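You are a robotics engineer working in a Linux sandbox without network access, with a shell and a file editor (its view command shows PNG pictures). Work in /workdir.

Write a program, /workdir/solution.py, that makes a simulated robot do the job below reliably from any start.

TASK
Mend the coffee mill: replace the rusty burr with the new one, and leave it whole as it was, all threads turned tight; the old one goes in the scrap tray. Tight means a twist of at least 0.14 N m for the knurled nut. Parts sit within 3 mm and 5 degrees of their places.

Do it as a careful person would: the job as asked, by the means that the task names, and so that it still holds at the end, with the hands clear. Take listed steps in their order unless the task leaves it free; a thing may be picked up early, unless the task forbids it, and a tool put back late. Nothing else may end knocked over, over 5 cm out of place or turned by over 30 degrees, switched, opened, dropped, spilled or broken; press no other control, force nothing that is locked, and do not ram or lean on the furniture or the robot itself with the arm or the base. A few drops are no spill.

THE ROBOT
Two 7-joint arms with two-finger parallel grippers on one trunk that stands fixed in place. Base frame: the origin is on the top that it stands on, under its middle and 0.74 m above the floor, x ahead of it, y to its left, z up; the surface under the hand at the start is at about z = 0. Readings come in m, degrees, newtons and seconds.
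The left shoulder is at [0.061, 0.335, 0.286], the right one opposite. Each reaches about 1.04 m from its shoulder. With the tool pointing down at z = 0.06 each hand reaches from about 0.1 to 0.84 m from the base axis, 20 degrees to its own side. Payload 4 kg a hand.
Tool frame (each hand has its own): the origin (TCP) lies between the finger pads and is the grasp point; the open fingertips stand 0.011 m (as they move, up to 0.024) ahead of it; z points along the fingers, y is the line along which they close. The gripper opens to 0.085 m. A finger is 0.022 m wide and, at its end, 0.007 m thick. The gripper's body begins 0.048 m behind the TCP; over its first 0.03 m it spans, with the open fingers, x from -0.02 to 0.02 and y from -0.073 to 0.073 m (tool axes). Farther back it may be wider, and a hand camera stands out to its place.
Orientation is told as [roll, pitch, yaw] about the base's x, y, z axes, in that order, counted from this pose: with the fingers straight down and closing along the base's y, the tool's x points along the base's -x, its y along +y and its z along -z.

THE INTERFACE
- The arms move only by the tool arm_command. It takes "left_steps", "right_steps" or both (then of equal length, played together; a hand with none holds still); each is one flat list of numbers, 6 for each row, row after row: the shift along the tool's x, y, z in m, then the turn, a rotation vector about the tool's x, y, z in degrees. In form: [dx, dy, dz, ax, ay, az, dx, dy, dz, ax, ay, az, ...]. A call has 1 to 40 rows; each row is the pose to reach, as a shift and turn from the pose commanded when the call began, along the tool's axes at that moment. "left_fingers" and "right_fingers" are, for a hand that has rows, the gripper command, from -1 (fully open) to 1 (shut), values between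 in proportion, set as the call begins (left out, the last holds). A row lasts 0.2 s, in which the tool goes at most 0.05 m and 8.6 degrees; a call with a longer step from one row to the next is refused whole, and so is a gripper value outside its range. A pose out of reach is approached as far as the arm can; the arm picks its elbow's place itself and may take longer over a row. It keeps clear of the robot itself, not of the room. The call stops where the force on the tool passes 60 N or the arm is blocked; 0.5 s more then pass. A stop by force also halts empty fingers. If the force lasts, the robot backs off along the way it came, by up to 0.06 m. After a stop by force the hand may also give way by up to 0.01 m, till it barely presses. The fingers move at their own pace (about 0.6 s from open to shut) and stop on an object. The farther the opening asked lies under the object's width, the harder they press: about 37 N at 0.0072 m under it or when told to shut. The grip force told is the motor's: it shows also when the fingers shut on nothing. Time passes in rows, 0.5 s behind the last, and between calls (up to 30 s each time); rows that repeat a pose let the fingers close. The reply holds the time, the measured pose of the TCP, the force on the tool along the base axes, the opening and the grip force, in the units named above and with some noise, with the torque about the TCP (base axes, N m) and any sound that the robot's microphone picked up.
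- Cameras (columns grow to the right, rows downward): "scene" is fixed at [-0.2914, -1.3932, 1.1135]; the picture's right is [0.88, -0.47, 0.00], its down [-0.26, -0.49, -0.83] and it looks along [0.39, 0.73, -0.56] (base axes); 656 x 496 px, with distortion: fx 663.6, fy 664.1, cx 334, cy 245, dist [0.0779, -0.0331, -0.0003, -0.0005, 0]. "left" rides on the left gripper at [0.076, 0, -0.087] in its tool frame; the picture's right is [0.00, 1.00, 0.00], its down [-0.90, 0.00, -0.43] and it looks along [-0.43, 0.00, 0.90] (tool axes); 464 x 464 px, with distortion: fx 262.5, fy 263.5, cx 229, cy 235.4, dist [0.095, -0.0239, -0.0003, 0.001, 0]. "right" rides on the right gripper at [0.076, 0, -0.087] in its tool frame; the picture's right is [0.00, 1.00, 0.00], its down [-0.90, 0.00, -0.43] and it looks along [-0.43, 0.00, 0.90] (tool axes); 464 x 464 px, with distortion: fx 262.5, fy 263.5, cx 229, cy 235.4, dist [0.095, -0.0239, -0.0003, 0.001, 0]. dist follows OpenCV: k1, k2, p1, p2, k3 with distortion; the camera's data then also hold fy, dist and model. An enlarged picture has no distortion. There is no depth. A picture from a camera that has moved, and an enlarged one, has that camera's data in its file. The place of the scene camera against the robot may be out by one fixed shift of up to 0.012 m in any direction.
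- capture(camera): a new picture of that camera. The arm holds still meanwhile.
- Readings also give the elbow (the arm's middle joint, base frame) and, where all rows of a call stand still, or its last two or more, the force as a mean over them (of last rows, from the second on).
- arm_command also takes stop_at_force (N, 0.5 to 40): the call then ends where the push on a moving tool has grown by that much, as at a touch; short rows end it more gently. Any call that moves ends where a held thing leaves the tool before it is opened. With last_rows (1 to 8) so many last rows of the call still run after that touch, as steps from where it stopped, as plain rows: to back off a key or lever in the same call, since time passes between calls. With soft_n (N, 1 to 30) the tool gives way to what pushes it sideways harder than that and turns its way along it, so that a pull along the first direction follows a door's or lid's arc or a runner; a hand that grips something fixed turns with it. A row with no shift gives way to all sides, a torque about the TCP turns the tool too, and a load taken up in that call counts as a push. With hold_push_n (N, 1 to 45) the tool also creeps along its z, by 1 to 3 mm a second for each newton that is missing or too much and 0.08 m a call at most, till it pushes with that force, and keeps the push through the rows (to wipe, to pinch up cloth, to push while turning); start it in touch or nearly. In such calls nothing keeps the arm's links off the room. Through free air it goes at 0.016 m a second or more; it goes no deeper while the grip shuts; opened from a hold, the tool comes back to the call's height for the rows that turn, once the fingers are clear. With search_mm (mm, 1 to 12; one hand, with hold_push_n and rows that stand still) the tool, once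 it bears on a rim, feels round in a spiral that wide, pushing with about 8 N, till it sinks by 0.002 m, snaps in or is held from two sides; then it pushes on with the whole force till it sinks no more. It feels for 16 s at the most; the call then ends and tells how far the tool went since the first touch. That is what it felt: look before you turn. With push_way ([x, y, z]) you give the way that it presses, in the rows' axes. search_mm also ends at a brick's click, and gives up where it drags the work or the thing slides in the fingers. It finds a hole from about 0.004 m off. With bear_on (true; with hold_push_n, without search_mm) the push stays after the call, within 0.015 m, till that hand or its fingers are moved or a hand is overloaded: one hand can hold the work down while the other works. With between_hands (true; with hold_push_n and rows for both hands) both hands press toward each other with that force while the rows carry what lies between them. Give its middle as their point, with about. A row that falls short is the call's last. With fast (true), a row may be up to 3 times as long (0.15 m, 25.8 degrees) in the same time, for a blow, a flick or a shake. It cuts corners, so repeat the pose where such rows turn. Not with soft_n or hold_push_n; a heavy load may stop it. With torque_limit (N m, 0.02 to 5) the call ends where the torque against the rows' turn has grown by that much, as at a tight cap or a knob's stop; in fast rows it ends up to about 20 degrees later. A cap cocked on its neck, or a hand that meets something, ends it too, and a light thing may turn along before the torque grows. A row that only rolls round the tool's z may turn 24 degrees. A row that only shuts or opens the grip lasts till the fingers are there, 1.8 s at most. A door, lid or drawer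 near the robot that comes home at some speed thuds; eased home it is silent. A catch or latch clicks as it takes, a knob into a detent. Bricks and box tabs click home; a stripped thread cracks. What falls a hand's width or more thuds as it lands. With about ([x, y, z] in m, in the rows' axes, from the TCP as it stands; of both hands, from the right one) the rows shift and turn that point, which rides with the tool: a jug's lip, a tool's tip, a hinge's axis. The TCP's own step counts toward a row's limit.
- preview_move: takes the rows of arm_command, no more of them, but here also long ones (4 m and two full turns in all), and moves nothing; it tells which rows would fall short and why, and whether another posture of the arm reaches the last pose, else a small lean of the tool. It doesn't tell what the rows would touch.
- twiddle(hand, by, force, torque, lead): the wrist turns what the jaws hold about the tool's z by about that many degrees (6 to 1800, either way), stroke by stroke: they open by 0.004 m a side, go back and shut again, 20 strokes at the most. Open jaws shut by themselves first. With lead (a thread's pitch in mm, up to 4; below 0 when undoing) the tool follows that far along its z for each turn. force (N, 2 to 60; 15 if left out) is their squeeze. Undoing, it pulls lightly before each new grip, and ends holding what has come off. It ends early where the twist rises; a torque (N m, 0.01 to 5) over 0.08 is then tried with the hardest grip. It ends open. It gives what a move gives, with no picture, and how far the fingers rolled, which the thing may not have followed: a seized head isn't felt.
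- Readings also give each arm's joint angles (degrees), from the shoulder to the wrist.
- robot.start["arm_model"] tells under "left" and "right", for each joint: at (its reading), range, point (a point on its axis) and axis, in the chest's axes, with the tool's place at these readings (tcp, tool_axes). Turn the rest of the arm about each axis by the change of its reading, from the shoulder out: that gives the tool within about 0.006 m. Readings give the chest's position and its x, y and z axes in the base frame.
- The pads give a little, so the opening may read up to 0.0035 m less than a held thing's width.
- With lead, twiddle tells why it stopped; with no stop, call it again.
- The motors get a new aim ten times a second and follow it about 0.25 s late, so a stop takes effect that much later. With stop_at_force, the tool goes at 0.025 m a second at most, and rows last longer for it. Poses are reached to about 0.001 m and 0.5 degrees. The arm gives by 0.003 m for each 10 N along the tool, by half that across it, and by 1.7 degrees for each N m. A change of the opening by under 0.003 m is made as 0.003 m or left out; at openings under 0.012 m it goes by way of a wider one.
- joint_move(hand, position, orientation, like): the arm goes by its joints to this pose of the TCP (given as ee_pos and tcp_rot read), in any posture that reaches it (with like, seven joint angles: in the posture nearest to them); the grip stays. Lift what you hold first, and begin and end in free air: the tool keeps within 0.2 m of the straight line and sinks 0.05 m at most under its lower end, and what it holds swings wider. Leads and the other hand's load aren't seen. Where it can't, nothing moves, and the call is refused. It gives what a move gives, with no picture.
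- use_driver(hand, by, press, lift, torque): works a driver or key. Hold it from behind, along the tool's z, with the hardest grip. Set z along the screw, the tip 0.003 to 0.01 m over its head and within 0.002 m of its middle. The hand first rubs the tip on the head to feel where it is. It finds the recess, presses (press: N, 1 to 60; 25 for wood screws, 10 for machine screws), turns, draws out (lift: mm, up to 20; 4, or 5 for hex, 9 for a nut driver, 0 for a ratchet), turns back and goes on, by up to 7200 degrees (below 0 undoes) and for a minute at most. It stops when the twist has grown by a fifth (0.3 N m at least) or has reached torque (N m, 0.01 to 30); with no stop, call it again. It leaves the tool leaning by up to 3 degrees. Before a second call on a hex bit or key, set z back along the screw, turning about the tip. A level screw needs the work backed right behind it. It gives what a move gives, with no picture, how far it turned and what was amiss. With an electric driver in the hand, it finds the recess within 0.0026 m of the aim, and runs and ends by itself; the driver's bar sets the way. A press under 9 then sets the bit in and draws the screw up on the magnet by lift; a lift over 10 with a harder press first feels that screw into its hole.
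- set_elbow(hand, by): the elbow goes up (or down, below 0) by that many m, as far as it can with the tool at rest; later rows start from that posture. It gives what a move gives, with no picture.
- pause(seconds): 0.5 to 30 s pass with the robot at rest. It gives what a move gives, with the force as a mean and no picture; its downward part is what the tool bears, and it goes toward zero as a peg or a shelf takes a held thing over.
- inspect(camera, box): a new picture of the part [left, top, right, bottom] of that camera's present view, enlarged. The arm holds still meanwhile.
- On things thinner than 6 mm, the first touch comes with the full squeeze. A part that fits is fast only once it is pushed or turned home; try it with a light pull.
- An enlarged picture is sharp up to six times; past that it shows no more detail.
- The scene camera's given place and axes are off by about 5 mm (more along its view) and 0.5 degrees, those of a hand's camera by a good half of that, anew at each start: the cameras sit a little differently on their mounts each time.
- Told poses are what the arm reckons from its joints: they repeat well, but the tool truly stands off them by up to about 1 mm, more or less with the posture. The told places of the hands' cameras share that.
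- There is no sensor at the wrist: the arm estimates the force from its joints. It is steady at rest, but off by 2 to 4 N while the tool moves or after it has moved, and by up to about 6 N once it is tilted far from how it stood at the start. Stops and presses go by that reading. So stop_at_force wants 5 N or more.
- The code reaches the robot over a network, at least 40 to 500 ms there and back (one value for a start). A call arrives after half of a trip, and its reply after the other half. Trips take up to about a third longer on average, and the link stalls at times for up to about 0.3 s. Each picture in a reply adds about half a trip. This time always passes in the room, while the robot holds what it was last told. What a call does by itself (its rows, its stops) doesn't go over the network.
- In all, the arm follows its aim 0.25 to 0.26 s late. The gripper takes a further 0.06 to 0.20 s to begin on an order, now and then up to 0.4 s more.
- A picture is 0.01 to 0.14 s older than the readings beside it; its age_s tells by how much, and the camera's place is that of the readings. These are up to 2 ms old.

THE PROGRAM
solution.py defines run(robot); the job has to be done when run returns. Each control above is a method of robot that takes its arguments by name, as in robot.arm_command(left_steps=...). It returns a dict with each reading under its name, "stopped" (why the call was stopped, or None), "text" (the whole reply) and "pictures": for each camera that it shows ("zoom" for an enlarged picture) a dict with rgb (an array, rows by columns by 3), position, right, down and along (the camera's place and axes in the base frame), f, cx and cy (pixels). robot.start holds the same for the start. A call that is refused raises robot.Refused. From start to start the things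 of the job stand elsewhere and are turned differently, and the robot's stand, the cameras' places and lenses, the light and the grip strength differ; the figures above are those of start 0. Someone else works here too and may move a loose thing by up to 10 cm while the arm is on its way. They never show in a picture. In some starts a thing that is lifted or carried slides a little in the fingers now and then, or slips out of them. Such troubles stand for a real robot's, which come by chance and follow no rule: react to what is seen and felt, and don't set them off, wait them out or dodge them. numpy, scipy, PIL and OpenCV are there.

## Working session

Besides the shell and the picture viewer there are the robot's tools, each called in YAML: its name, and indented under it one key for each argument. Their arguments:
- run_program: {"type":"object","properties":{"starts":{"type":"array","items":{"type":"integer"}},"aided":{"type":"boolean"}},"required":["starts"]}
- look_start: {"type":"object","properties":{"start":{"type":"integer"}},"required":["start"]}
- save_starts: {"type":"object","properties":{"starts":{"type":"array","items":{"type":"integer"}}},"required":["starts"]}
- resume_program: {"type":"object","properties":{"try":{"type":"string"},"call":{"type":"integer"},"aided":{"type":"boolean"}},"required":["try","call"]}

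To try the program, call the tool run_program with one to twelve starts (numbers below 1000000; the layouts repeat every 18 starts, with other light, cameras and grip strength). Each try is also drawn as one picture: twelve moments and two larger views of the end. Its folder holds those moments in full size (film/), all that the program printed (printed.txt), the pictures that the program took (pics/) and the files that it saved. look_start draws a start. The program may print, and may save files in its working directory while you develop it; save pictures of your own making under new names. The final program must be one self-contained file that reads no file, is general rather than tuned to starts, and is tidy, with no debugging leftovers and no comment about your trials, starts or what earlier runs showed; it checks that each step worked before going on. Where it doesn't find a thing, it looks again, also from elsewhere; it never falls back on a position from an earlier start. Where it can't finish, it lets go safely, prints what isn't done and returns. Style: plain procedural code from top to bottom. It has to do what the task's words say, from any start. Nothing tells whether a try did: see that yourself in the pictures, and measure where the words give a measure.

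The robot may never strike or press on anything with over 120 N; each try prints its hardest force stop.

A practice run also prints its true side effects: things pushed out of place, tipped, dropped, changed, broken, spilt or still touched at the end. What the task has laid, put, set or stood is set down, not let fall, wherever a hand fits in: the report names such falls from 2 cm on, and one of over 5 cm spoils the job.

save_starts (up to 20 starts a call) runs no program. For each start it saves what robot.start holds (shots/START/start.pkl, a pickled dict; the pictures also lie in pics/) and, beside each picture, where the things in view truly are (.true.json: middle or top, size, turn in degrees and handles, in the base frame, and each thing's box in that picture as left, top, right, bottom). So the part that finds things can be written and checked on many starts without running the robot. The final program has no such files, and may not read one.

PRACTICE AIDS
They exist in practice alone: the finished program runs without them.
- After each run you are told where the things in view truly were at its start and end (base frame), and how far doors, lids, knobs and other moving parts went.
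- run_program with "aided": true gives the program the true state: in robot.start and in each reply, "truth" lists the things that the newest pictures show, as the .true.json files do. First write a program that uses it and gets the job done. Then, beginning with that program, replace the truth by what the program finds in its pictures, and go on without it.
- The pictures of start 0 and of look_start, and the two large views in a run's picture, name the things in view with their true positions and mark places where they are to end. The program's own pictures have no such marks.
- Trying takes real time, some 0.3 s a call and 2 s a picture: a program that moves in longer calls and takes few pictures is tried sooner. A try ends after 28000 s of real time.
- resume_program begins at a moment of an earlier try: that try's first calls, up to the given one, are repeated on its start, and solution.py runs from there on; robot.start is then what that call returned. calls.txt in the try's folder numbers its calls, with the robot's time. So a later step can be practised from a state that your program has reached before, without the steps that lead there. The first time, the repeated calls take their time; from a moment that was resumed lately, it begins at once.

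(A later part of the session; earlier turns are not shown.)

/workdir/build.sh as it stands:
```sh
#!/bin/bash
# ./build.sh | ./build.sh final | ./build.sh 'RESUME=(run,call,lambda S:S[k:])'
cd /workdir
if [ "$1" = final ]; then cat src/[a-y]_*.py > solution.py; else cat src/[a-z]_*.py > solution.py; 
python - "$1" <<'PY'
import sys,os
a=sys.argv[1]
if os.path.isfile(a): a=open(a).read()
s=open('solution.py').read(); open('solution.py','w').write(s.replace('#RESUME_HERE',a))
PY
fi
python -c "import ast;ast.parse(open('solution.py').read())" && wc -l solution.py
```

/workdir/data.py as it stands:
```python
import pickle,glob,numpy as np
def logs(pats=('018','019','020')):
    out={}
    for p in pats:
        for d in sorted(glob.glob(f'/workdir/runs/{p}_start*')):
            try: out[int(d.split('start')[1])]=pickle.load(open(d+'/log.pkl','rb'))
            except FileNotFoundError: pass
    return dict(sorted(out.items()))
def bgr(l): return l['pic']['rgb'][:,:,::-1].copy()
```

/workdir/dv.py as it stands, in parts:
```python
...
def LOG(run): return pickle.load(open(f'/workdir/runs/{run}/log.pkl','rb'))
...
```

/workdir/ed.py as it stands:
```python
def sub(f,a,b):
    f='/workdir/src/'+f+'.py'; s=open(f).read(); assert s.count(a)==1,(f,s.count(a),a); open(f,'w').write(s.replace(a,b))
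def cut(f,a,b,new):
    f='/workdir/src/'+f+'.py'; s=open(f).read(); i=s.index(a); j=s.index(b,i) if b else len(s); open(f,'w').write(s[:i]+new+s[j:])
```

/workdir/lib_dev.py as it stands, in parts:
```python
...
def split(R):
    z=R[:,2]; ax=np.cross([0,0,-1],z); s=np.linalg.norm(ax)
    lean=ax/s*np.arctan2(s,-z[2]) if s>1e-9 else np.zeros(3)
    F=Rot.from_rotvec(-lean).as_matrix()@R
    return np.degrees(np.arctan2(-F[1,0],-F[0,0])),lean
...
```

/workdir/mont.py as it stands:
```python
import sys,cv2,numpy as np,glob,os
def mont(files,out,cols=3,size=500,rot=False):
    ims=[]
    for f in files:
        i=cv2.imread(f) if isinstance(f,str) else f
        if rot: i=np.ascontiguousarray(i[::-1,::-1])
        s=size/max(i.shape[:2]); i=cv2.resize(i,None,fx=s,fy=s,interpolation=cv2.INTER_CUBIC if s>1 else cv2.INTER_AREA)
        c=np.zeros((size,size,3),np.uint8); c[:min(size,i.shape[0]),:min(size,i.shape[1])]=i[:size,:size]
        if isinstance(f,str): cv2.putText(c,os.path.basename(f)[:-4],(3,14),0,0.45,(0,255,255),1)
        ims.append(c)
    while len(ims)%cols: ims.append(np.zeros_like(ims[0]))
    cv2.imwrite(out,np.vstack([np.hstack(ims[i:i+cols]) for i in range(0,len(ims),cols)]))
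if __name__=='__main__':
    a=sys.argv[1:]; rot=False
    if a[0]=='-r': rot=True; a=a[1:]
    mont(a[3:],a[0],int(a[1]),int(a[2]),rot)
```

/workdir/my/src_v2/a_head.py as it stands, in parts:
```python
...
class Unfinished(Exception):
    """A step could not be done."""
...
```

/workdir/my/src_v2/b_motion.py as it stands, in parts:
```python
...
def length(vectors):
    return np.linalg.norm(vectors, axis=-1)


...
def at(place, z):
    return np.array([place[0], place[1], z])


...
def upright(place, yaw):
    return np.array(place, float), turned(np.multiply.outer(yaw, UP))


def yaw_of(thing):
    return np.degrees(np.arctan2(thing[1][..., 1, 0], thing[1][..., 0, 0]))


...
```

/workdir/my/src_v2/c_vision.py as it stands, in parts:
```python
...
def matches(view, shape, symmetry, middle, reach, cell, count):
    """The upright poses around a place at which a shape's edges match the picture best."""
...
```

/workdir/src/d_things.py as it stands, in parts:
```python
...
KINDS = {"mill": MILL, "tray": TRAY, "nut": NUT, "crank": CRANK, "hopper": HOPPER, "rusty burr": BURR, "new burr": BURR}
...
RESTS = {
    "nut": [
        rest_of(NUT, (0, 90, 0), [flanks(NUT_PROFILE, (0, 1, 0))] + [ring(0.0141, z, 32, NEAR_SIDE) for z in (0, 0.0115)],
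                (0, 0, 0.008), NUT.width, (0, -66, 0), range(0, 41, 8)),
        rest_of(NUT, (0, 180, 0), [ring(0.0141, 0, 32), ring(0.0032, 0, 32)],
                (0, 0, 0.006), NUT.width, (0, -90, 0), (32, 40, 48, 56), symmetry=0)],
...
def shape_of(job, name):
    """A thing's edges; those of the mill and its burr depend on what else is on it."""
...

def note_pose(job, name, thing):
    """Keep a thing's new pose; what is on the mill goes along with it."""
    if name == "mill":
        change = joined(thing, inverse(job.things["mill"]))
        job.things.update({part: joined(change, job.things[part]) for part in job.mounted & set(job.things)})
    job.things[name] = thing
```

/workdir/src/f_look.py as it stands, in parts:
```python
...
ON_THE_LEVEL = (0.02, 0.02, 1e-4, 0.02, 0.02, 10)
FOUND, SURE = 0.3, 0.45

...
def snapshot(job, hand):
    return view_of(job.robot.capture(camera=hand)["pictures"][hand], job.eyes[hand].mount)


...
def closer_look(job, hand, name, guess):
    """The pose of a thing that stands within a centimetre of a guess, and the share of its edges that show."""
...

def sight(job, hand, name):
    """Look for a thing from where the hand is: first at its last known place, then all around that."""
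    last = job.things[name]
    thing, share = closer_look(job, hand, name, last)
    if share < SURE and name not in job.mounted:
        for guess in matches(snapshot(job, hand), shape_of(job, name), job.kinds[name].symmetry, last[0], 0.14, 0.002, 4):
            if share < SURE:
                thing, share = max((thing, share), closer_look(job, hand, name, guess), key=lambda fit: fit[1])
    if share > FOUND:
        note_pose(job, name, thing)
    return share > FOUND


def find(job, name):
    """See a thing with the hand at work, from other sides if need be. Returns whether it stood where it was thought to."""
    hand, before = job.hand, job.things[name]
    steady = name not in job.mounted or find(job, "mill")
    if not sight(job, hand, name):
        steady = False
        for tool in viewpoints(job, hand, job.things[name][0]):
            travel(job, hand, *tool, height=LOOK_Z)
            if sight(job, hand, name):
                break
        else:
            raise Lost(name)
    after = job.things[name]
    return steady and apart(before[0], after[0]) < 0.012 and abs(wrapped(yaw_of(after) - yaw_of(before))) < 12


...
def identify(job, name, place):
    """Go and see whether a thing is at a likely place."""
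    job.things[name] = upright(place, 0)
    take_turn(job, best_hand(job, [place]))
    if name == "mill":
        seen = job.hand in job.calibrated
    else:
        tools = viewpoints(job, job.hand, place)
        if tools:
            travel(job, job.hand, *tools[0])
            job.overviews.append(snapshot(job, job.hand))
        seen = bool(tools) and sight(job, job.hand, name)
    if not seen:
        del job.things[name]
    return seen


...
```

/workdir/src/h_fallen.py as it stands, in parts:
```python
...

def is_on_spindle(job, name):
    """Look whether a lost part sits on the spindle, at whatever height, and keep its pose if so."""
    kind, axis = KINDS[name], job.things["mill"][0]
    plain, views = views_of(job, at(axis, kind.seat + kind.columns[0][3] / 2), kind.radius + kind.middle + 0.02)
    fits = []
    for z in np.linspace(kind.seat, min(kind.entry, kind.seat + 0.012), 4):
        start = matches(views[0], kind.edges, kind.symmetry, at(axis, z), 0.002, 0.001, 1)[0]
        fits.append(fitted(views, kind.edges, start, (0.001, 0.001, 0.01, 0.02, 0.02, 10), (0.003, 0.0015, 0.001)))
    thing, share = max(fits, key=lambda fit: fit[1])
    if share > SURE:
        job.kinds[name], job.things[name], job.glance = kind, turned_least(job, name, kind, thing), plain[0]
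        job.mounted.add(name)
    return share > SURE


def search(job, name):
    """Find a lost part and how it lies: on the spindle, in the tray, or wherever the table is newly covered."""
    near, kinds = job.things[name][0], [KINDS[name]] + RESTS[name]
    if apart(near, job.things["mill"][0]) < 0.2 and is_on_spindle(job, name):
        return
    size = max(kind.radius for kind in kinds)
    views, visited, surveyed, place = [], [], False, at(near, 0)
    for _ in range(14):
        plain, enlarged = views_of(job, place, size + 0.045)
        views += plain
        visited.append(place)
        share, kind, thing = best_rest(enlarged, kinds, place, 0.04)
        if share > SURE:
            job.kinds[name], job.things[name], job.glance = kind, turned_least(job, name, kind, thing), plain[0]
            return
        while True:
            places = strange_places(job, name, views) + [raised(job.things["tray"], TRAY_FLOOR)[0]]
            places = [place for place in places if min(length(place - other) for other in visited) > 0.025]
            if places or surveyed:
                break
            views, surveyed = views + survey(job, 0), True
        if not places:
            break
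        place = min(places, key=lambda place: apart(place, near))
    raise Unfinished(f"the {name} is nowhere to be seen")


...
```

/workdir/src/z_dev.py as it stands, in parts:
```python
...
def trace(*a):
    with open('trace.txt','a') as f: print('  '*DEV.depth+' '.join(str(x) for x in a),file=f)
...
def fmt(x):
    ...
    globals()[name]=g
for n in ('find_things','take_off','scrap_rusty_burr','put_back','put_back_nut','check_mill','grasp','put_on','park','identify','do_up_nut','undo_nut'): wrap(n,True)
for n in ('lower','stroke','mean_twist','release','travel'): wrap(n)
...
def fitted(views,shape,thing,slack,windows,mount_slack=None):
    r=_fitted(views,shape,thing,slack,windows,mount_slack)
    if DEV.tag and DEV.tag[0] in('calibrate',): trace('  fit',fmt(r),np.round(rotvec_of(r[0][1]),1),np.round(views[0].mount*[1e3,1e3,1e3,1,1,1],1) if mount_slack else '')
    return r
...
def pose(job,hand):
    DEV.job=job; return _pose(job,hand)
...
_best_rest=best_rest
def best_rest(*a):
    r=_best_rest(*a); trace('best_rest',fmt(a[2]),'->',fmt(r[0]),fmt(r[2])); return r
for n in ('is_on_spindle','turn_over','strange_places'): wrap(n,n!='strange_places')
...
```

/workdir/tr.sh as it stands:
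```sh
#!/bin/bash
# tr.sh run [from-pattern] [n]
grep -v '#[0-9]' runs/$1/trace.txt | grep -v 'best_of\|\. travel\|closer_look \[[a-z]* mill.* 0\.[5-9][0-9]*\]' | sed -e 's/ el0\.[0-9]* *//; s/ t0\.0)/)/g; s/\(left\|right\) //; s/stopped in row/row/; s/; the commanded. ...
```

```bash
cd /workdir && cp -r src my/src_v3 && python - <<'E'
from ed import *
sub('f_look','FOUND, SURE = 0.3, 0.45','FOUND, SURE, PLAIN = 0.42, 0.5, 0.62        # shares of a shape\'s edges that show in a picture')
cut('f_look','def sight(','def find(','''def sight(job, hand, name, enough=FOUND):
    """Look for a thing from where the hand is: first at its last known place, then all around that."""
    last = job.things[name]
    thing, share = closer_look(job, hand, name, last)
    if share < PLAIN and name not in job.mounted:
        for guess in matches(snapshot(job, hand), shape_of(job, name), job.kinds[name].symmetry, last[0], 0.14, 0.002, 4):
            if share < PLAIN and not is_taken(job, name, guess):
                thing, share = max((thing, share), closer_look(job, hand, name, guess), key=lambda fit: fit[1])
    if share > enough:
        note_pose(job, name, thing)
    return share > enough


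''')
sub('f_look','seen = bool(tools) and sight(job, job.hand, name)','seen = bool(tools) and sight(job, job.hand, name, SURE)')
sub('d_things','def note_pose(','''def is_taken(job, name, thing):
    """Whether another of the job's parts is known to be at a pose."""
    return any(length(job.things[other][0] - thing[0]) < 0.02 for other in set(RESTS) & set(job.things) - {name})


def note_pose(''')
E
cat dv.py; cat t7.py | head -40; sed -n 1,60p runs/028_start8/trace.txt | grep -v '#' | cut -c1-170 | head -50
```

```text
import sys,glob,pickle
src=''.join(open(f).read() for f in sorted(glob.glob('/workdir/src/[a-y]_*.py')))
exec(compile(src,'sol','exec'))
from data import *
import mont
def V(l):
    p=dict(l['pic'])
    if p['rgb'].ndim<3: p['rgb']=cv2.imdecode(p['rgb'],1)
    return view_of(p,np.array(l.get('mount',np.zeros(6))))
def LOG(run): return pickle.load(open(f'/workdir/runs/{run}/log.pkl','rb'))
def img(l,label=None):
    im=np.ascontiguousarray(V(l).rgb[:,:,::-1].astype(np.uint8)); cv2.putText(im,label or f"#{l.get('n')}",(3,20),0,0.7,(0,255,255),2); return im
def draw(v,shape,thing,window=None,scale=1,label=''):
    im=cv2.resize(np.clip(v.rgb[:,:,::-1],0,255).astype(np.uint8),None,fx=scale,fy=scale,interpolation=cv2.INTER_CUBIC)
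    P,_,o,w=edge_offsets(v,shape,thing,window or 0.001); good=(w>0.5)&(abs(o)<0.4*(window or 0.001))
    for (u,w),g in zip((pixels(v,P)+0.5)*scale-0.5,good): cv2.circle(im,(int(u*16),int(w*16)),24,(0,255,0) if g else (255,0,255),-1,cv2.LINE_AA,4)
    cv2.putText(im,label,(3,18),0,0.6,(0,255,255),2); return im
from dv import *
import time
cases=[('023_start12','crank'),('024_start5','nut'),('024_start5','new burr')]
ims=[]
for run,name in cases:
    L=[l for l in LOG(run) if l['tag']==('rest',name) and l['call']=='inspect']
    vs=[V(l) for l in L[:2]]; t=[v for k,v in L[0]['truth'].items() if name.split()[-1] in k and (name!='new burr' or k==name)][0]; place=at(t['centre'],0)+[0.005,-0.005,0]
    t0=time.time(); F=[best_rest(vs,[k],place,0.02) for k in [KINDS[name]]+RESTS[name]]
    print(name,t['centre'],[(round(f[0],2),np.round(f[2][0],3).tolist(),round(yaw_of(f[2]))) for f in F],time.time()-t0)
    s,k,th=max(F,key=lambda f:f[0]); ims+=[draw(v,k.edges,th,label=name) for v in vs]
mont.mont(ims,'my/a.png',3,460)
STATE 0 ('find_things', ())
. travel [left [0.347, 0.17, 0.5] arr] -> None  t=8.7 
. travel [right [0.347, -0.17, 0.5] arr] -> None  t=17.2 
. travel [left [0.632, 0.15, 0.48] arr] -> None  t=20.1 
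. travel [right [0.632, -0.15, 0.48] arr] -> None  t=22.8 
. travel [left [0.559, 0.567, 0.48] arr] -> None  t=25.7 
. travel [right [0.559, -0.567, 0.48] arr] -> None  t=28.6 
. travel [left [0.17, 0.741, 0.48] arr] -> None  t=31.6 
. travel [right [0.17, -0.741, 0.48] arr] -> None  t=34.6 
> identify [mill [0.185, -0.07, 0.0]]
  . travel [right [0.166, -0.111, 0.34] arr] -> None  t=43.9 r T(165.9,-110.5,339.5 y-115 l0.1) F[-0.7, 1.1, 0.4] o0.085 g0.0 el0.70 
  . travel [right [0.144, -0.051, 0.34] arr] -> None  t=50.0 r T(144.2,-50.5,340.0 y155 l0.2) F[-0.1, 0.0, -0.3] o0.085 g0.1 el0.71 
  . travel [right [0.226, -0.089, 0.34] arr] -> None  t=60.9 r T(225.4,-89.0,340.3 y-25 l0.1) F[-1.0, 1.3, -1.2] o0.085 g0.0 el0.71 
    fit [P(182.4,-76.3,0.0 y36.7 t0.0) 0.6511] [-0.  -0.  36.7] [-1.4  1.3  3.3 -0.5  0.1  0.1]
  . calibrate [right] -> True   | true 183,-76 z[0.0, 0.206] y-143.0 t0
< identify  -> True  t=60.9 r T(225.4,-89.0,340.3 y-25 l0.1) F[-1.0, 1.3, -1.2] o0.085 g0.0 el0.71 
  fit [P(182.5,-76.4,183.0 y-144.1 t0.0) 0.6562] [  -0.    -0.  -144.1] 
> identify [new burr [0.295, 0.27, 0.0]]
  . travel [right [0.279, 0.228, 0.34] arr] -> None  t=69.0 r T(278.1,227.6,339.9 y-111 l0.3) F[0.3, 0.8, -0.1] o0.085 g0.1 el0.59 
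  . closer_look [right new burr P(295.0,270.0,0.0 y0.0 t0.0)] -> [P(285.4,270.7,0.0 y-0.0 t0.0) 0.1070]   | true 67,101 z[0.0, 0.082] y81.0 t0
  . closer_look [right new burr P(297.0,302.0,0.0 y85.9 t0.0)] -> [P(307.6,312.2,0.0 y38.5 t0.0) 0.1444]   | true 67,101 z[0.0, 0.082] y81.0 t0
  . closer_look [right new burr P(217.0,366.0,0.0 y85.9 t0.0)] -> [P(215.5,363.1,0.0 y14.3 t0.0) 0.2493]   | true 67,101 z[0.0, 0.082] y81.0 t0
  . closer_look [right new burr P(195.0,382.0,0.0 y70.3 t0.0)] -> [P(194.2,382.8,0.0 y40.5 t0.0) 0.3377]   | true 67,101 z[0.0, 0.082] y81.0 t0
  . closer_look [right new burr P(311.0,376.0,0.0 y39.1 t0.0)] -> [P(308.4,379.4,0.0 y44.3 t0.0) 0.3801]   | true 67,101 z[0.0, 0.082] y81.0 t0
< identify  -> True  t=69.0 r T(278.1,227.6,339.9 y-111 l0.3) F[0.3, 0.8, -0.1] o0.085 g0.1 el0.59 
> identify [tray [0.74, -0.075, 0.0]]
  . travel [right [0.698, -0.091, 0.34] arr] -> None  t=75.5 r T(697.8,-91.0,340.9 y-159 l14.1) F[1.3, 0.3, -1.1] o0.085 g0.1 el0.58 
  . closer_look [right tray P(740.0,-75.0,0.0 y0.0 t0.0)] -> [P(739.8,-79.6,0.0 y-10.1 t0.0) 0.7143]   | true 740,-80 zNone y-10.0 tNone
< identify  -> True  t=75.5 r T(697.8,-91.0,340.9 y-159 l14.1) F[1.3, 0.3, -1.1] o0.085 g0.1 el0.58 
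STATE 45 ('take_off', ('nut',))
> undo_nut []
  > grasp [nut]
    . travel [right [0.182, -0.076, 0.34] arr] -> None  t=82.5 r T(182.9,-76.0,340.0 y-114 l0.3) F[0.8, 0.9, 0.3] o0.085 g0.1 el0.71 
```

```bash
cd /workdir && python - <<'E'
from ed import *
cut('d_things','def is_taken(','def note_pose(','''def is_twin(job, name, thing):
    """Whether a pose is that of the other burr, which has the same shape."""
    return any(KINDS[other] is KINDS[name] and length(job.things[other][0] - thing[0]) < 0.02
               for other in set(job.things) - {name})


''')
sub('f_look','is_taken','is_twin')
cut('h_fallen','def best_rest(','def is_on_spindle(','''def best_rest(job, name, views, place):
    """The share of edges found, the kind and the pose of whichever rest of a part best fits the views around a place."""
    fits = [(0.0, None, None)]
    for kind in [KINDS[name]] + RESTS[name]:
        for view in views:
            for start in matches(view, kind.edges, kind.symmetry, place, 0.04 + kind.middle, 0.0015, 2):
                thing, share = fitted(views, kind.edges, start, ON_THE_LEVEL, (0.003, 0.0015, 0.001))
                if not is_twin(job, name, thing):
                    fits.append((share, kind, upright(at(thing[0], place[2]), yaw_of(thing))))
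    return max(fits, key=lambda fit: fit[0])


''')
sub('h_fallen','best_rest(enlarged, kinds, place, 0.04)','best_rest(job, name, enlarged, place)')
sub('h_fallen','''    near, kinds = job.things[name][0], [KINDS[name]] + RESTS[name]
''','''    near = job.things[name][0]
''')
sub('h_fallen','for kind in kinds)\n    views','for kind in RESTS[name])\n    views')
sub('h_fallen','''    raise Unfinished(f"the {name} is nowhere''','''    if not is_on_spindle(job, name):
        raise Unfinished(f"the {name} is nowhere''')
sub('z_dev',"trace('best_rest',fmt(a[2]),","trace('best_rest',fmt(a[3]),")
E
./build.sh; grep -H 'SLIP' runs/0[12][0-9]*/trace.txt | sed 's/runs.//; s/.trace.txt//; s/ F\[.*\] / /; s/el0.*//' | cut -c1-150; grep -h 'from P' runs/0*/printed.txt | head -30
```

```text
1651 solution.py
022_start2:SLIP rusty burr P(587.6,129.1,345.3 y-99.1 t6.1)  t=312.4 r T(581.0,127.1,409.9 y-118 l32.6) o0.0 g28.1 
022_start5:SLIP rusty burr P(523.2,188.8,341.9 y123.7 t0.7)  t=345.8 l T(523.2,189.6,406.9 y164 l0.7) o0.0 g30.7 
023_start12:SLIP crank P(321.3,-407.2,44.0 y3.5 t0.0)  t=300.4 r T(321.3,-407.2,70.0 y-176 l0.0) o0.0 g28.6 
025_start12:SLIP hopper P(505.9,-299.1,168.2 y94.5 t0.2)  t=305.9 r T(493.1,-250.3,240.9 y-166 l11.3) o0.0 g29.5 
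025_start2:SLIP rusty burr P(728.8,80.3,86.4 y-103.5 t0.7)  t=300.6 r T(728.9,81.0,151.4 y-123 l27.4) o0.0 g27.7 
026_start0:SLIP hopper P(182.5,46.9,152.1 y-150.3 t2.0)  t=381.3 r T(159.0,88.9,226.3 y-150 l9.5) o0.0 g28.2 
028_start15:SLIP nut P(169.0,-6.0,227.0 y-18.8 t0.2)  t=242.5 r T(168.9,-6.0,253.0 y1 l0.2) o0.0 g26.4 
028_start15:SLIP hopper P(251.5,130.6,65.3 y-138.0 t0.3)  t=356.1 r T(240.8,180.5,137.5 y-168 l11.8) o0.0 g26.4 
028_start15:SLIP rusty burr P(267.0,-14.5,159.6 y-127.6 t0.1)  t=397.2 r T(267.0,-14.7,224.6 y-138 l24.1) o0.0 g24.1 
  from P(587.6,129.1,345.3 y-99.1 t6.1) to [0.605, 0.223, 0.014] [-0.02, 0.048] tilt 100
  from P(523.2,188.8,341.9 y123.7 t0.7) to [0.944, 0.21, 0.015] [-0.023, 0.052] tilt 99
  from P(321.3,-407.2,44.0 y3.5 t0.0) to [0.371, -0.447, 0.013] [-0.004, 0.03] tilt 82
  from P(505.9,-299.1,168.2 y94.5 t0.2) mill P(505.0,-299.7,0.0 y3.4 t0.0) t 305.9 since grip 1.6 call 159
  from P(728.8,80.3,86.4 y-103.5 t0.7) mill P(145.5,98.2,0.0 y11.7 t0.0) t 300.6 since grip 9.2 call 163
  from P(182.5,46.9,152.1 y-150.3 t2.0) mill P(307.6,-1.9,0.0 y-21.3 t0.0) t 381.3 since grip 3.8 call 223
  from P(169.0,-6.0,227.0 y-18.8 t0.2) mill P(166.4,-9.4,0.0 y-35.6 t0.0) t 242.5 since grip 10.3 call 101
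  from P(251.5,130.6,65.3 y-138.0 t0.3) mill P(166.9,-9.1,0.0 y-35.4 t0.0) t 356.1 since grip 6.5 call 171
  from P(267.0,-14.5,159.6 y-127.6 t0.1) mill P(166.9,-9.3,0.0 y-35.6 t0.0) t 397.2 since grip 5.8 call 196
  from P(571.7,120.0,240.5 y-30.8 t0.6) mill P(245.0,-80.0,0.0 y-31.9 t0.0) t 323.9 since grip 323.9 call 154
```

run_program:
  starts: [6,8,9,10,11,15,16]
  aided: true

```text
start 6: the program ran to its end; ended at 647 s after 392 calls; force stops 0; side effects: none; picture: runs/031_start6/film.png
truly, at the start (base frame, m): coffee mill middle [0.202, -0.056, 0.103], turned -93.0 degrees; grounds drawer middle [0.184, -0.055, 0.044], turned -93.0 degrees; new burr middle [0.196, 0.175, 0.041], turned 7.0 degrees; copper hopper middle [0.202, -0.056, 0.144], turned -93.0 degrees; mill crank middle [0.199, -0.1, 0.201], turned -93.0 degrees; knurled nut middle [0.202, -0.056, 0.205], turned -93.0 degrees; rusty burr middle [0.202, -0.056, 0.154], turned -93.0 degrees; handmill scrap top [0.79, -0.03, 0.004], turned -10.0 degrees; leaflet middle [0.566, -0.067, 0.133], turned -97.0 degrees
truly, at the end (base frame, m): coffee mill middle [0.202, -0.056, 0.103], turned -93.0 degrees; grounds drawer middle [0.184, -0.055, 0.044], turned -93.0 degrees; new burr middle [0.202, -0.056, 0.154], turned -2.0 degrees; copper hopper middle [0.202, -0.055, 0.144], turned -92.0 degrees; mill crank middle [0.199, -0.099, 0.201], turned -94.0 degrees; knurled nut middle [0.202, -0.056, 0.205], turned 83.0 degrees; rusty burr middle [0.791, -0.029, 0.045], turned -73.0 degrees; handmill scrap top [0.79, -0.03, 0.004], turned -10.0 degrees
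The mill is mended; its nut took a twist of 0.21 N m.

start 8: the program ran to its end; ended at 470 s after 294 calls; force stops 0; side effects: none; picture: runs/031_start8/film.png
truly, at the start (base frame, m): coffee mill middle [0.183, -0.076, 0.103], turned -143.0 degrees; grounds drawer middle [0.172, -0.062, 0.044], turned -143.0 degrees; new burr middle [0.067, 0.101, 0.041], turned 81.0 degrees; copper hopper middle [0.183, -0.076, 0.144], turned -143.0 degrees; mill crank middle [0.147, -0.102, 0.201], turned -143.0 degrees; knurled nut middle [0.183, -0.076, 0.205], turned -143.0 degrees; rusty burr middle [0.183, -0.076, 0.154], turned -143.0 degrees; handmill scrap top [0.74, -0.08, 0.004], turned -10.0 degrees; leaflet middle [0.42, -0.152, 0.133], turned -82.0 degrees; stoneware weight middle [0.295, 0.303, 0.013], turned -90.0 degrees
truly, at the end (base frame, m): coffee mill middle [0.183, -0.076, 0.103], turned -143.0 degrees; grounds drawer middle [0.172, -0.062, 0.044], turned -143.0 degrees; new burr middle [0.118, 0.033, 0.015], turned 21.0 degrees; copper hopper middle [0.329, 0.16, 0.031], turned -139.0 degrees; mill crank middle [0.229, -0.281, 0.019], turned -140.0 degrees; knurled nut middle [0.229, 0.098, 0.009], turned 133.0 degrees; rusty burr middle [0.739, -0.079, 0.045], turned -98.0 degrees
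The hopper has slipped away; looking for it.
  from P(185.1,-76.7,175.2 y-144.0 t0.2) mill P(184.8,-76.2,0.0 y36.8 t0.0) t 334.4 since grip 2.0 call 201
  search hopper upright P(183.9,-75.8,112.4 y-144.0 t0.0)  | true 183,-76 z[0.113, 0.176] y-145.0 t0
The new burr has slipped away; looking for it.
  from P(116.8,72.1,107.9 y3.9 t1.0) mill P(183.8,-76.2,0.0 y36.6 t0.0) t 431.2 since grip 3.1 call 274
  search new burr 0 P(117.6,33.2,0.0 y-60.3 t0.0)  | true 118,33 z[-0.023, 0.052] y21.0 t99
Stopped: no hand can get at the new burr. Not done: put on the new burr; put on the hopper; put on the crank; put on the nut and turn it tight; check the mill; take the hand away.

start 9: the program ran to its end; ended at 635 s after 385 calls; force stops 0; side effects: none; picture: runs/031_start9/film.png
truly, at the start (base frame, m): coffee mill middle [0.231, -0.046, 0.103], turned -133.0 degrees; grounds drawer middle [0.218, -0.034, 0.044], turned -133.0 degrees; new burr middle [0.128, 0.125, 0.041], turned -48.0 degrees; copper hopper middle [0.231, -0.046, 0.144], turned -133.0 degrees; mill crank middle [0.201, -0.078, 0.201], turned -133.0 degrees; knurled nut middle [0.231, -0.046, 0.205], turned -133.0 degrees; rusty burr middle [0.231, -0.046, 0.154], turned -133.0 degrees; leaflet middle [0.508, -0.171, 0.133], turned -89.0 degrees; stoneware weight middle [0.295, 0.303, 0.013], turned -90.0 degrees
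truly, at the end (base frame, m): coffee mill middle [0.231, -0.046, 0.103], turned -133.0 degrees; grounds drawer middle [0.218, -0.034, 0.044], turned -133.0 degrees; new burr middle [0.232, -0.047, 0.154], turned -42.0 degrees; copper hopper middle [0.231, -0.046, 0.144], turned -133.0 degrees; mill crank middle [0.201, -0.078, 0.201], turned -134.0 degrees; knurled nut middle [0.231, -0.046, 0.205], turned 29.0 degrees
The mill is mended; its nut took a twist of 0.27 N m.

start 10: the program ran to its end; ended at 735 s after 450 calls; force stops 0; side effects: none; picture: runs/031_start10/film.png
truly, at the start (base frame, m): coffee mill middle [0.243, -0.079, 0.103], turned -32.0 degrees; grounds drawer middle [0.234, -0.095, 0.044], turned -32.0 degrees; copper hopper middle [0.243, -0.079, 0.144], turned -32.0 degrees; mill crank middle [0.281, -0.103, 0.201], turned -32.0 degrees; knurled nut middle [0.243, -0.079, 0.205], turned -32.0 degrees; rusty burr middle [0.244, -0.079, 0.154], turned -32.0 degrees; handmill scrap top [0.79, -0.13, 0.004], turned -10.0 degrees; leaflet middle [0.579, -0.168, 0.133], turned -95.0 degrees; stoneware weight middle [0.345, 0.253, 0.013], turned -90.0 degrees; press grid middle [0.36, 0.34, 0.016], turned -90.0 degrees; screw lid middle [0.255, 0.325, 0.022], turned -90.0 degrees
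truly, at the end (base frame, m): coffee mill middle [0.244, -0.08, 0.103], turned -32.0 degrees; new burr middle [0.244, -0.08, 0.154], turned -122.0 degrees; copper hopper middle [0.244, -0.08, 0.144], turned -27.0 degrees; mill crank middle [0.28, -0.104, 0.201], turned -33.0 degrees; knurled nut middle [0.244, -0.08, 0.205], turned 148.0 degrees; rusty burr middle [0.791, -0.129, 0.045], turned -48.0 degrees; handmill scrap top [0.79, -0.13, 0.004], turned -10.0 degrees
The mill is mended; its nut took a twist of 0.31 N m.

start 11: the program ran to its end; ended at 620 s after 384 calls; force stops 0; side effects: none; picture: runs/031_start11/film.png
truly, at the start (base frame, m): coffee mill middle [0.643, 0.433, 0.103], turned 144.0 degrees; grounds drawer middle [0.654, 0.447, 0.044], turned 144.0 degrees; new burr middle [0.812, 0.235, 0.041], turned -164.0 degrees; copper hopper middle [0.643, 0.433, 0.144], turned 144.0 degrees; mill crank middle [0.608, 0.459, 0.201], turned 144.0 degrees; knurled nut middle [0.643, 0.433, 0.205], turned 144.0 degrees; rusty burr middle [0.643, 0.433, 0.154], turned 144.0 degrees; handmill scrap top [0.233, 0.064, 0.004], turned -145.0 degrees; leaflet middle [0.32, 0.353, 0.133], turned 140.0 degrees; scrap tray middle [0.233, 0.064, 0.014], turned -145.0 degrees; orange t-shirt middle [0.512, -0.168, 0.036], its own corners (two of the hem, then the upper outer ends) [[0.459, -0.227, 0.005], [0.505, -0.171, 0.005], [0.616, -0.203, 0.005], [0.419, -0.153, 0.005]], the middle of its top edge [0.588, -0.125, 0.009], 20% lying open; enamel basin middle [0.516, -0.177, 0.04], turned -45.0 degrees
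truly, at the end (base frame, m): coffee mill middle [0.644, 0.433, 0.103], turned 144.0 degrees; grounds drawer middle [0.654, 0.447, 0.044], turned 144.0 degrees; new burr middle [0.644, 0.433, 0.154], turned -127.0 degrees; copper hopper middle [0.644, 0.433, 0.144], turned 145.0 degrees; mill crank middle [0.61, 0.46, 0.201], turned 141.0 degrees; knurled nut middle [0.644, 0.433, 0.205], turned 35.0 degrees; rusty burr middle [0.234, 0.063, 0.045], turned 136.0 degrees; handmill scrap top [0.233, 0.064, 0.004], turned -145.0 degrees
The mill is mended; its nut took a twist of 0.25 N m.

start 15: the program ran to its end; ended at 912 s after 509 calls; force stops 0; side effects: none; picture: runs/031_start15/film.png
truly, at the start (base frame, m): coffee mill middle [0.167, -0.009, 0.103], turned -126.0 degrees; grounds drawer middle [0.153, 0.001, 0.044], turned -126.0 degrees; new burr middle [0.324, 0.115, 0.041], turned -56.0 degrees; copper hopper middle [0.167, -0.009, 0.144], turned -126.0 degrees; mill crank middle [0.142, -0.045, 0.201], turned -126.0 degrees; knurled nut middle [0.167, -0.009, 0.205], turned -126.0 degrees; rusty burr middle [0.167, -0.009, 0.154], turned -126.0 degrees; handmill scrap top [0.79, -0.03, 0.004], turned -10.0 degrees; leaflet middle [0.44, -0.211, 0.133], turned -88.0 degrees
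truly, at the end (base frame, m): coffee mill middle [0.166, -0.004, 0.103], turned -130.0 degrees; grounds drawer middle [0.152, 0.009, 0.044], turned -130.0 degrees; new burr middle [0.166, -0.003, 0.154], turned -40.0 degrees; copper hopper middle [0.166, -0.004, 0.144], turned -169.0 degrees; mill crank middle [0.137, -0.036, 0.201], turned -132.0 degrees; knurled nut middle [0.166, -0.004, 0.205], turned 5.0 degrees; rusty burr middle [0.796, -0.041, 0.018], turned 86.0 degrees; handmill scrap top [0.789, -0.034, 0.004], turned -9.0 degrees
The rusty burr has slipped away; looking for it.
  from P(259.3,69.0,142.2 y-124.9 t0.3) mill P(167.0,-9.5,0.0 y-35.6 t0.0) t 358.1 since grip 5.9 call 178
  search rusty burr upright P(164.7,-5.1,109.2 y-144.8 t0.0)  | true 166,-3 z[0.113, 0.195] y-144.0 t0
The rusty burr has slipped away; looking for it.
  from P(790.8,-28.2,4.0 y-160.2 t0.0) mill P(165.9,-3.9,0.0 y-39.6 t0.0) t 445.9 since grip 51.9 call 237
  search rusty burr 0 P(794.9,-40.7,0.0 y28.8 t0.0)  | true 796,-41 z[-0.016, 0.052] y86.0 t100
The nut has slipped away; looking for it.
  from P(264.4,94.1,121.8 y-159.7 t0.3) mill P(165.9,-3.9,0.0 y-39.6 t0.0) t 646.1 since grip 4.4 call 374
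  search nut upright P(253.9,118.5,0.0 y-159.7 t0.0)  | true 256,119 z[0.0, 0.018] y6.0 t0
The mill is mended; its nut took a twist of 0.24 N m.

start 16: the program ran to its end; ended at 690 s after 420 calls; force stops 0; side effects: none; picture: runs/031_start16/film.png
truly, at the start (base frame, m): coffee mill middle [0.136, -0.145, 0.103], turned -56.0 degrees; new burr middle [0.325, -0.099, 0.041], turned -65.0 degrees; copper hopper middle [0.136, -0.145, 0.144], turned -56.0 degrees; mill crank middle [0.161, -0.182, 0.201], turned -56.0 degrees; knurled nut middle [0.136, -0.145, 0.205], turned -56.0 degrees; rusty burr middle [0.136, -0.145, 0.154], turned -56.0 degrees; leaflet middle [0.537, -0.294, 0.133], turned -76.0 degrees
truly, at the end (base frame, m): coffee mill middle [0.136, -0.145, 0.103], turned -56.0 degrees; grounds drawer middle [0.122, -0.155, 0.044], turned -56.0 degrees; new burr middle [0.137, -0.145, 0.154], turned -58.0 degrees; copper hopper middle [0.137, -0.144, 0.144], turned -55.0 degrees; mill crank middle [0.159, -0.182, 0.201], turned -59.0 degrees; knurled nut middle [0.136, -0.145, 0.205], turned -148.0 degrees
The mill is mended; its nut took a twist of 0.21 N m.
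```

View /workdir/runs/031_start8/film.png

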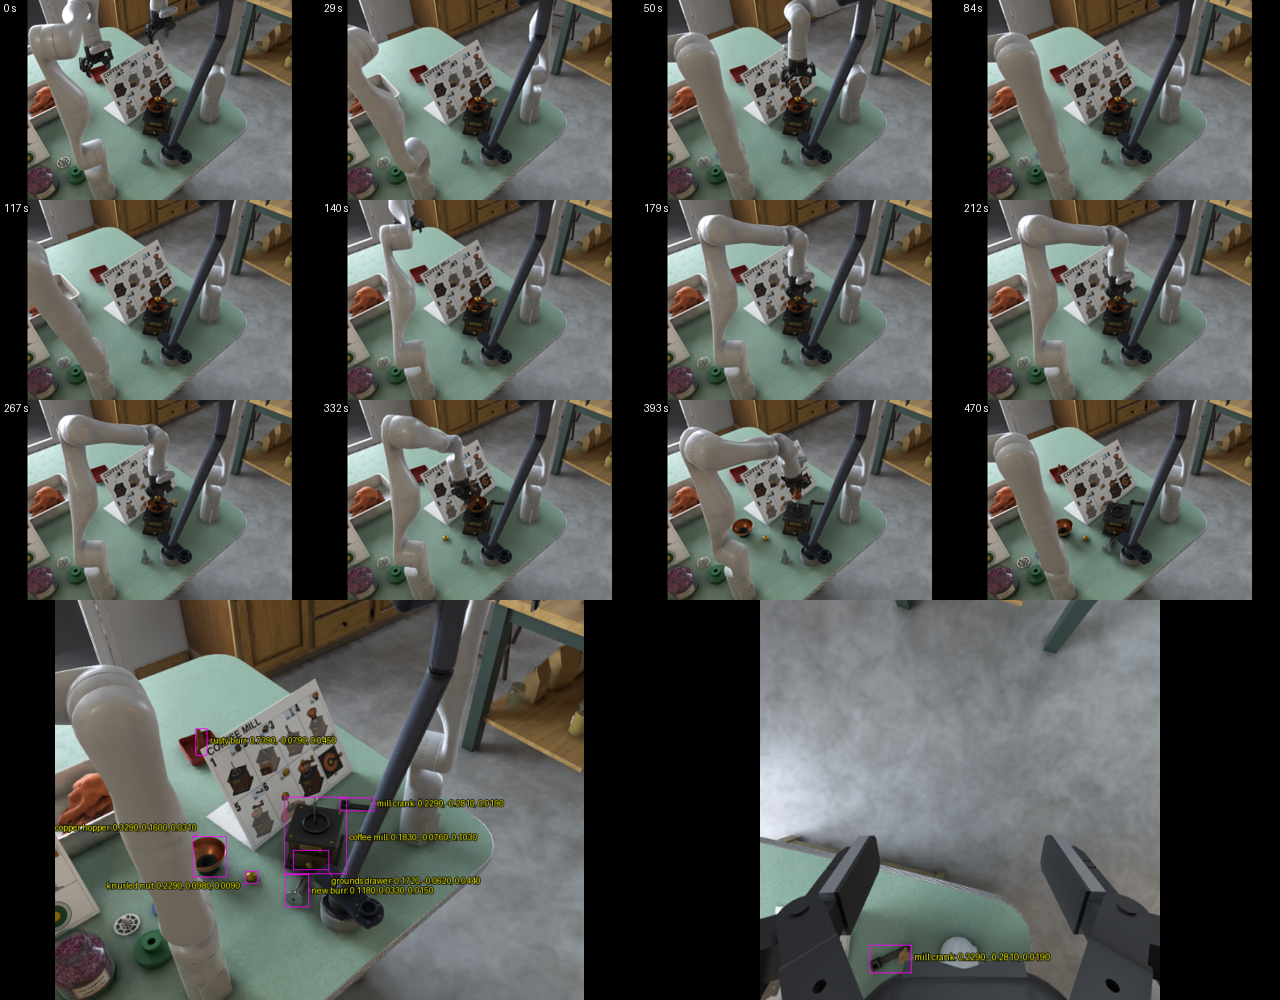

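```bash
cd /workdir && ./tr.sh 031_start8 "put_back .new" 40; echo; grep -n 'hopper' runs/031_start15/trace.txt | cut -c1-190 | head -24
```

```text
129:STATE 135 ('take_off', ('hopper',))
130:> grasp [hopper]
139:  . closer_look [right hopper P(166.5,-9.8,113.0 y-125.4 t0.0)] -> [P(166.2,-10.1,113.0 y-125.4 t0.0) 0.7783]   | true 167,-10 z[0.113, 0.176] y-126.0 t0
152:  . closer_look [right hopper P(166.5,-9.5,113.0 y-125.2 t0.0)] -> [P(166.3,-9.4,113.0 y-125.2 t0.0) 0.7876]   | true 167,-10 z[0.113, 0.176] y-126.0 t0
166:  . closer_look [right hopper P(470.9,120.6,0.0 y-19.9 t0.0)] -> [P(470.3,120.5,0.0 y-19.9 t0.0) 0.6790]   | true 472,121 z[0.0, 0.063] y-20.0 t0
324:STATE 270 ('put_back', ('hopper',))
325:> grasp [hopper [[[0.166, -0.004, 0.113]] arr]]
329:  . closer_look [right hopper P(470.3,120.5,0.0 y-19.9 t0.0)] -> [P(480.2,119.9,0.0 y-19.9 t0.0) 0.1277]   | true 493,107 z[0.0, 0.063] y-59.0 t0
332:  . closer_look [right hopper P(492.3,106.5,0.0 y0.0 t0.0)] -> [P(492.2,106.0,0.0 y-19.9 t0.0) 0.8931]   | true 493,107 z[0.0, 0.063] y-59.0 t0
336:  . closer_look [right hopper P(492.2,106.0,0.0 y-19.9 t0.0)] -> [P(492.2,105.9,0.0 y-19.9 t0.0) 0.9189]   | true 493,107 z[0.0, 0.063] y-59.0 t0
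338:  . closer_look [right hopper P(492.2,105.9,0.0 y-19.9 t0.0)] -> [P(491.4,106.7,0.0 y-19.9 t0.0) 0.6447]   | true 493,107 z[0.0, 0.063] y-59.0 t0
360:. closer_look [right hopper P(166.1,-2.3,113.0 y-129.4 t0.0)] -> [P(165.8,-3.7,113.0 y-129.4 t0.0) 0.7923]   | true 166,-4 z[0.113, 0.176] y-169.0 t0
362:. height_of [hopper P(165.8,-3.7,113.0 y-129.4 t0.0)] -> 0.1127   | true 166,-4 z[0.113, 0.176] y-169.0 t0
553:. closer_look [right hopper P(165.3,-4.6,113.0 y-129.7 t0.0)] -> [P(165.6,-4.6,113.0 y-129.7 t0.0) 0.7747]   | true 166,-4 z[0.113, 0.176] y-169.0 t0
555:. height_of [hopper P(165.6,-4.6,113.0 y-129.7 t0.0)] -> 0.1127   | true 166,-4 z[0.113, 0.176] y-169.0 t0
```

```bash
cd /workdir && cat > t13.py <<'E'
# when did things move, by the truth in the log
from dv import *
L=LOG(sys.argv[1]); last={}
for l in L:
    for k,t in l['truth'].items():
        c=np.array(t.get('centre',t.get('top'))); y=t.get('yaw')
        if k in last and (np.linalg.norm(c-last[k][0])>0.003) and k.split()[-1] not in str(l['held']): print(k,'t',last[k][2],'->',l['t'],'#',l['n'],last[k][0],'->',c,last[k][1],y,'held',l['held'])
        last[k]=(c,y,l['t'])
E
python t13.py 031_start15; sed -n 167,260p runs/031_start15/trace.txt | grep -v '#[0-9]' | cut -c1-200 | sed 's/ el0.*//' | head -60
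```

```text
knurled nut t 249.9 -> 257.3 # 31 [0.23  0.139 0.048] -> [0.23  0.14  0.009] -7.0 -6.0 held None
mill crank t 284.5 -> 292.2 # 44 [0.131 0.159 0.058] -> [0.131 0.161 0.019] -160.0 -160.0 held None
copper hopper t 323.3 -> 331.2 # 59 [0.471 0.119 0.072] -> [0.472 0.121 0.031] -21.0 -20.0 held None
coffee mill t 352.2 -> 366.8 # 66 [ 0.167 -0.009  0.103] -> [ 0.166 -0.003  0.103] -126.0 -130.0 held None
rusty burr t 352.2 -> 366.8 # 66 [ 0.167 -0.009  0.154] -> [ 0.166 -0.003  0.154] -126.0 -144.0 held None
copper hopper t 394.0 -> 404.9 # 76 [0.472 0.121 0.031] -> [0.493 0.107 0.031] -20.0 -59.0 held rusty burr
rusty burr t 404.9 -> 414.8 # 78 [ 0.778 -0.046  0.084] -> [ 0.796 -0.041  0.018] -167.0 86.0 held None
handmill scrap t 404.9 -> 414.8 # 78 [ 0.79  -0.03   0.004] -> [ 0.789 -0.034  0.004] -10.0 -9.0 held None
knurled nut t 641.7 -> 654.8 # 170 [0.23  0.14  0.009] -> [0.256 0.119 0.009] -6.0 6.0 held None
knurled nut t 707.1 -> 898.0 # 187 [ 0.166 -0.003  0.211] -> [ 0.166 -0.004  0.205] 6.0 5.0 held None
< park  -> None  t=331.2 r T(413.3,87.7,143.0 y-60 l11.5) F[0.0, 1.9, -0.6] o0.0228 g0.0
STATE 163 ('scrap_rusty_burr', ())
> grasp [rusty burr [arr arr]]
  . travel [right [0.167, -0.009, 0.34] arr] -> None  t=341.4 r T(167.0,-8.6,340.3 y-135 l16.0) F[-0.6, 1.8, -1.3] o0.0228 g0.1
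  . closer_look [right mill P(166.8,-9.2,0.0 y-35.4 t0.0)] -> [P(166.6,-9.6,0.0 y-35.6 t0.0) 0.9175]   | true 167,-9 z[0.0, 0.206] y-126.0 t0
  . closer_look [right rusty burr P(166.6,-9.6,113.0 y-125.4 t0.0)] -> [P(165.9,-9.8,113.0 y-126.3 t0.0) 0.7949]   | true 167,-9 z[0.113, 0.195] y-126.0 t0
  . closer_look [right mill P(166.6,-9.6,0.0 y-35.6 t0.0)] -> [P(167.0,-9.5,0.0 y-35.6 t0.0) 0.8934]   | true 167,-9 z[0.0, 0.206] y-126.0 t0
  . closer_look [right rusty burr P(166.2,-9.7,113.0 y-126.4 t0.0)] -> [P(166.7,-9.2,113.0 y-126.4 t0.0) 0.7495]   | true 167,-9 z[0.113, 0.195] y-126.0 t0
  . lower [T(166.7,-9.2,178.0 y-136 l24.0)] -> 0.0011  t=350.8 r T(166.4,-9.1,179.1 y-136 l24.2) F[-0.3, 3.1, -0.3] o0.0367 g0.1
< grasp  -> None  t=352.2 r T(166.5,-9.3,179.0 y-136 l24.2) F[0.0, 2.6, 0.3] o0.0184 g33.3
  hold [P(-0.1,-0.5,-0.5 y-0.0 t0.6) 0.5409]
. check_hold [] -> None   | true 167,-9 z[0.113, 0.195] y-126.0 t0
Traceback (most recent call last):
  File "solution.py", line 1564, in g
    try: r=f(*a,**k)
           ~^^^^^^^^
  File "solution.py", line 1133, in carry
    check_arrival(job, job.hand, place, play(job, job.hand, way))
                                        ~~~~^^^^^^^^^^^^^^^^^^^^
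  File "solution.py", line 1589, in play
    r=_play(job,hand,path,gap,**o)
  File "solution.py", line 205, in play
    return outcome(job)
  File "solution.py", line 191, in outcome
    raise Lost(name)
<run_path>.Lost: rusty burr

! carry Lost('rusty burr')
SLIP rusty burr P(259.3,69.0,142.2 y-124.9 t0.3)  t=358.1 r T(259.6,69.0,207.2 y-135 l23.8) F[-0.5, 0.2, -1.3] o0.0 g26.2
STATE 178 recover
> is_on_spindle [rusty burr]
  . travel [right [0.153, -0.052, 0.34] arr] -> None  t=366.8 r T(153.1,-52.2,340.4 y-108 l0.1) F[0.8, 2.5, 0.7] o0.0848 g0.0
  . travel [right [0.124, 0.004, 0.34] arr] -> None  t=373.8 r T(124.2,4.8,341.0 y162 l0.3) F[-0.2, 0.4, 0.8] o0.0848 g0.0
< is_on_spindle  -> True  t=373.8 r T(124.2,4.8,341.0 y162 l0.3) F[-0.2, 0.4, 0.8] o0.0848 g0.0
> grasp [rusty burr [arr arr]]
  . travel [right [0.165, -0.005, 0.34] arr] -> None  t=383.3 r T(165.2,-5.9,339.5 y-125 l16.3) F[-1.7, 1.3, -1.3] o0.0848 g0.0
  . closer_look [right mill P(167.0,-9.5,0.0 y-35.6 t0.0)] -> [P(165.8,-4.1,0.0 y-39.7 t0.0) 0.9168]   | true 166,-3 z[0.0, 0.206] y-130.0 t0
  . closer_look [right rusty burr P(163.9,0.5,109.2 y-148.8 t0.0)] -> [P(164.8,-5.2,109.2 y-143.2 t0.0) 0.6701]   | true 166,-3 z[0.113, 0.195] y-144.0 t0
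  . closer_look [right mill P(165.8,-4.1,0.0 y-39.7 t0.0)] -> [P(165.9,-3.9,0.0 y-39.6 t0.0) 0.8766]   | true 166,-3 z[0.0, 0.206] y-130.0 t0
  . closer_look [right rusty burr P(164.9,-5.1,109.2 y-143.2 t0.0)] -> [P(166.0,-3.9,109.2 y-144.6 t0.0) 0.7077]   | true 166,-3 z[0.113, 0.195] y-144.0 t0
  . lower [T(166.0,-3.9,174.2 y-125 l24.0)] -> 0.0004  t=392.6 r T(166.8,-2.5,174.6 y-125 l24.3) F[-1.7, -0.7, -0.3] o0.0372 g0.1
< grasp  -> None  t=394.0 r T(166.5,-2.3,175.5 y-125 l24.3) F[-2.1, -0.3, 0.4] o0.0175 g33.0
  hold [P(2.7,0.6,-0.8 y-0.1 t0.6) 0.5419]
. check_hold [] -> None   | true 166,-4 z[0.113, 0.195] y-145.0 t0
. carry [P(788.9,-29.7,44.0 y-150.1 t0.0)] -> None  t=404.9 r T(792.1,-29.3,112.2 y-130 l24.1) F[-0.5, -0.9, -3.3] o0.0175 g32.7
. closer_look [right tray P(788.9,-29.7,0.0 y-10.1 t0.0)] -> [P(789.7,-29.3,0.0 y-10.2 t0.0) 0.8466]   | true 790,-30 zNone y-10.0 tNone
  hold [P(0.2,-0.3,0.4 y-0.0 t0.7) 0.2187]
. check_hold [] -> None   | true 778,-46 z[0.037, 0.131] y-167.0 t56
. lower [T(791.7,-27.3,66.8 y-140 l23.9)] -> 0.0046  t=410.4 r T(792.8,-26.3,71.4 y-140 l24.0) F[1.1, 3.4, 5.5] o0.0173 g32.9
. release [0.0040] -> None  t=414.8 r T(768.2,-44.9,135.8 y-140 l23.8) F[-0.7, 0.6, -1.0] o0.0367 g0.0
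. closer_look [right rusty burr P(790.8,-28.2,4.0 y-160.2 t0.0)] -> [P(789.9,-36.3,4.0 y-150.7 t0.0) 0.2449]   | true 796,-41 z[-0.016, 0.052] y86.0 t100
. closer_look [right rusty burr P(732.8,-64.2,4.0 y39.1 t0.0)] -> [P(735.7,-61.1,4.0 y-154.8 t0.0) 0.1166]   | true 796,-41 z[-0.016, 0.052] y86.0 t100
. closer_look [right rusty burr P(832.8,-4.2,4.0 y39.1 t0.0)] -> [P(832.7,-3.3,4.0 y-143.5 t0.0) 0.1923]   | true 796,-41 z[-0.016, 0.052] y86.0 t100
. closer_look [right rusty burr P(748.8,-54.2,4.0 y85.9 t0.0)] -> [P(744.7,-57.0,4.0 y159.7 t0.0) 0.1662]   | true 796,-41 z[-0.016, 0.052] y86.0 t100
. closer_look [right rusty burr P(760.8,9.8,4.0 y62.5 t0.0)] -> [P(756.1,9.1,4.0 y-150.2 t0.0) 0.2599]   | true 796,-41 z[-0.016, 0.052] y86.0 t100
. travel [right [0.749, -0.046, 0.34] arr] -> None  t=422.4 r T(749.4,-45.5,339.8 y-157 l24.1) F[-0.6, 0.6, 1.8] o0.0367 g0.0
. closer_look [right rusty burr P(790.8,-28.2,4.0 y-160.2 t0.0)] -> [P(794.7,-37.5,4.0 y-143.0 t0.0) 0.2171]   | true 796,-41 z[-0.016, 0.052] y86.0 t100
. closer_look [right rusty burr P(736.8,-64.2,4.0 y39.1 t0.0)] -> [P(735.1,-63.4,4.0 y163.2 t0.0) 0.1838]   | true 796,-41 z[-0.016, 0.052] y86.0 t100
. closer_look [right rusty burr P(838.8,-4.2,4.0 y39.1 t0.0)] -> [P(838.1,-1.8,4.0 y-134.2 t0.0) 0.2312]   | true 796,-41 z[-0.016, 0.052] y86.0 t100
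. closer_look [right rusty burr P(826.8,-78.2,4.0 y39.1 t0.0)] -> [P(826.9,-78.7,4.0 y-140.9 t0.0) 0.1724]   | true 796,-41 z[-0.016, 0.052] y86.0 t100
```

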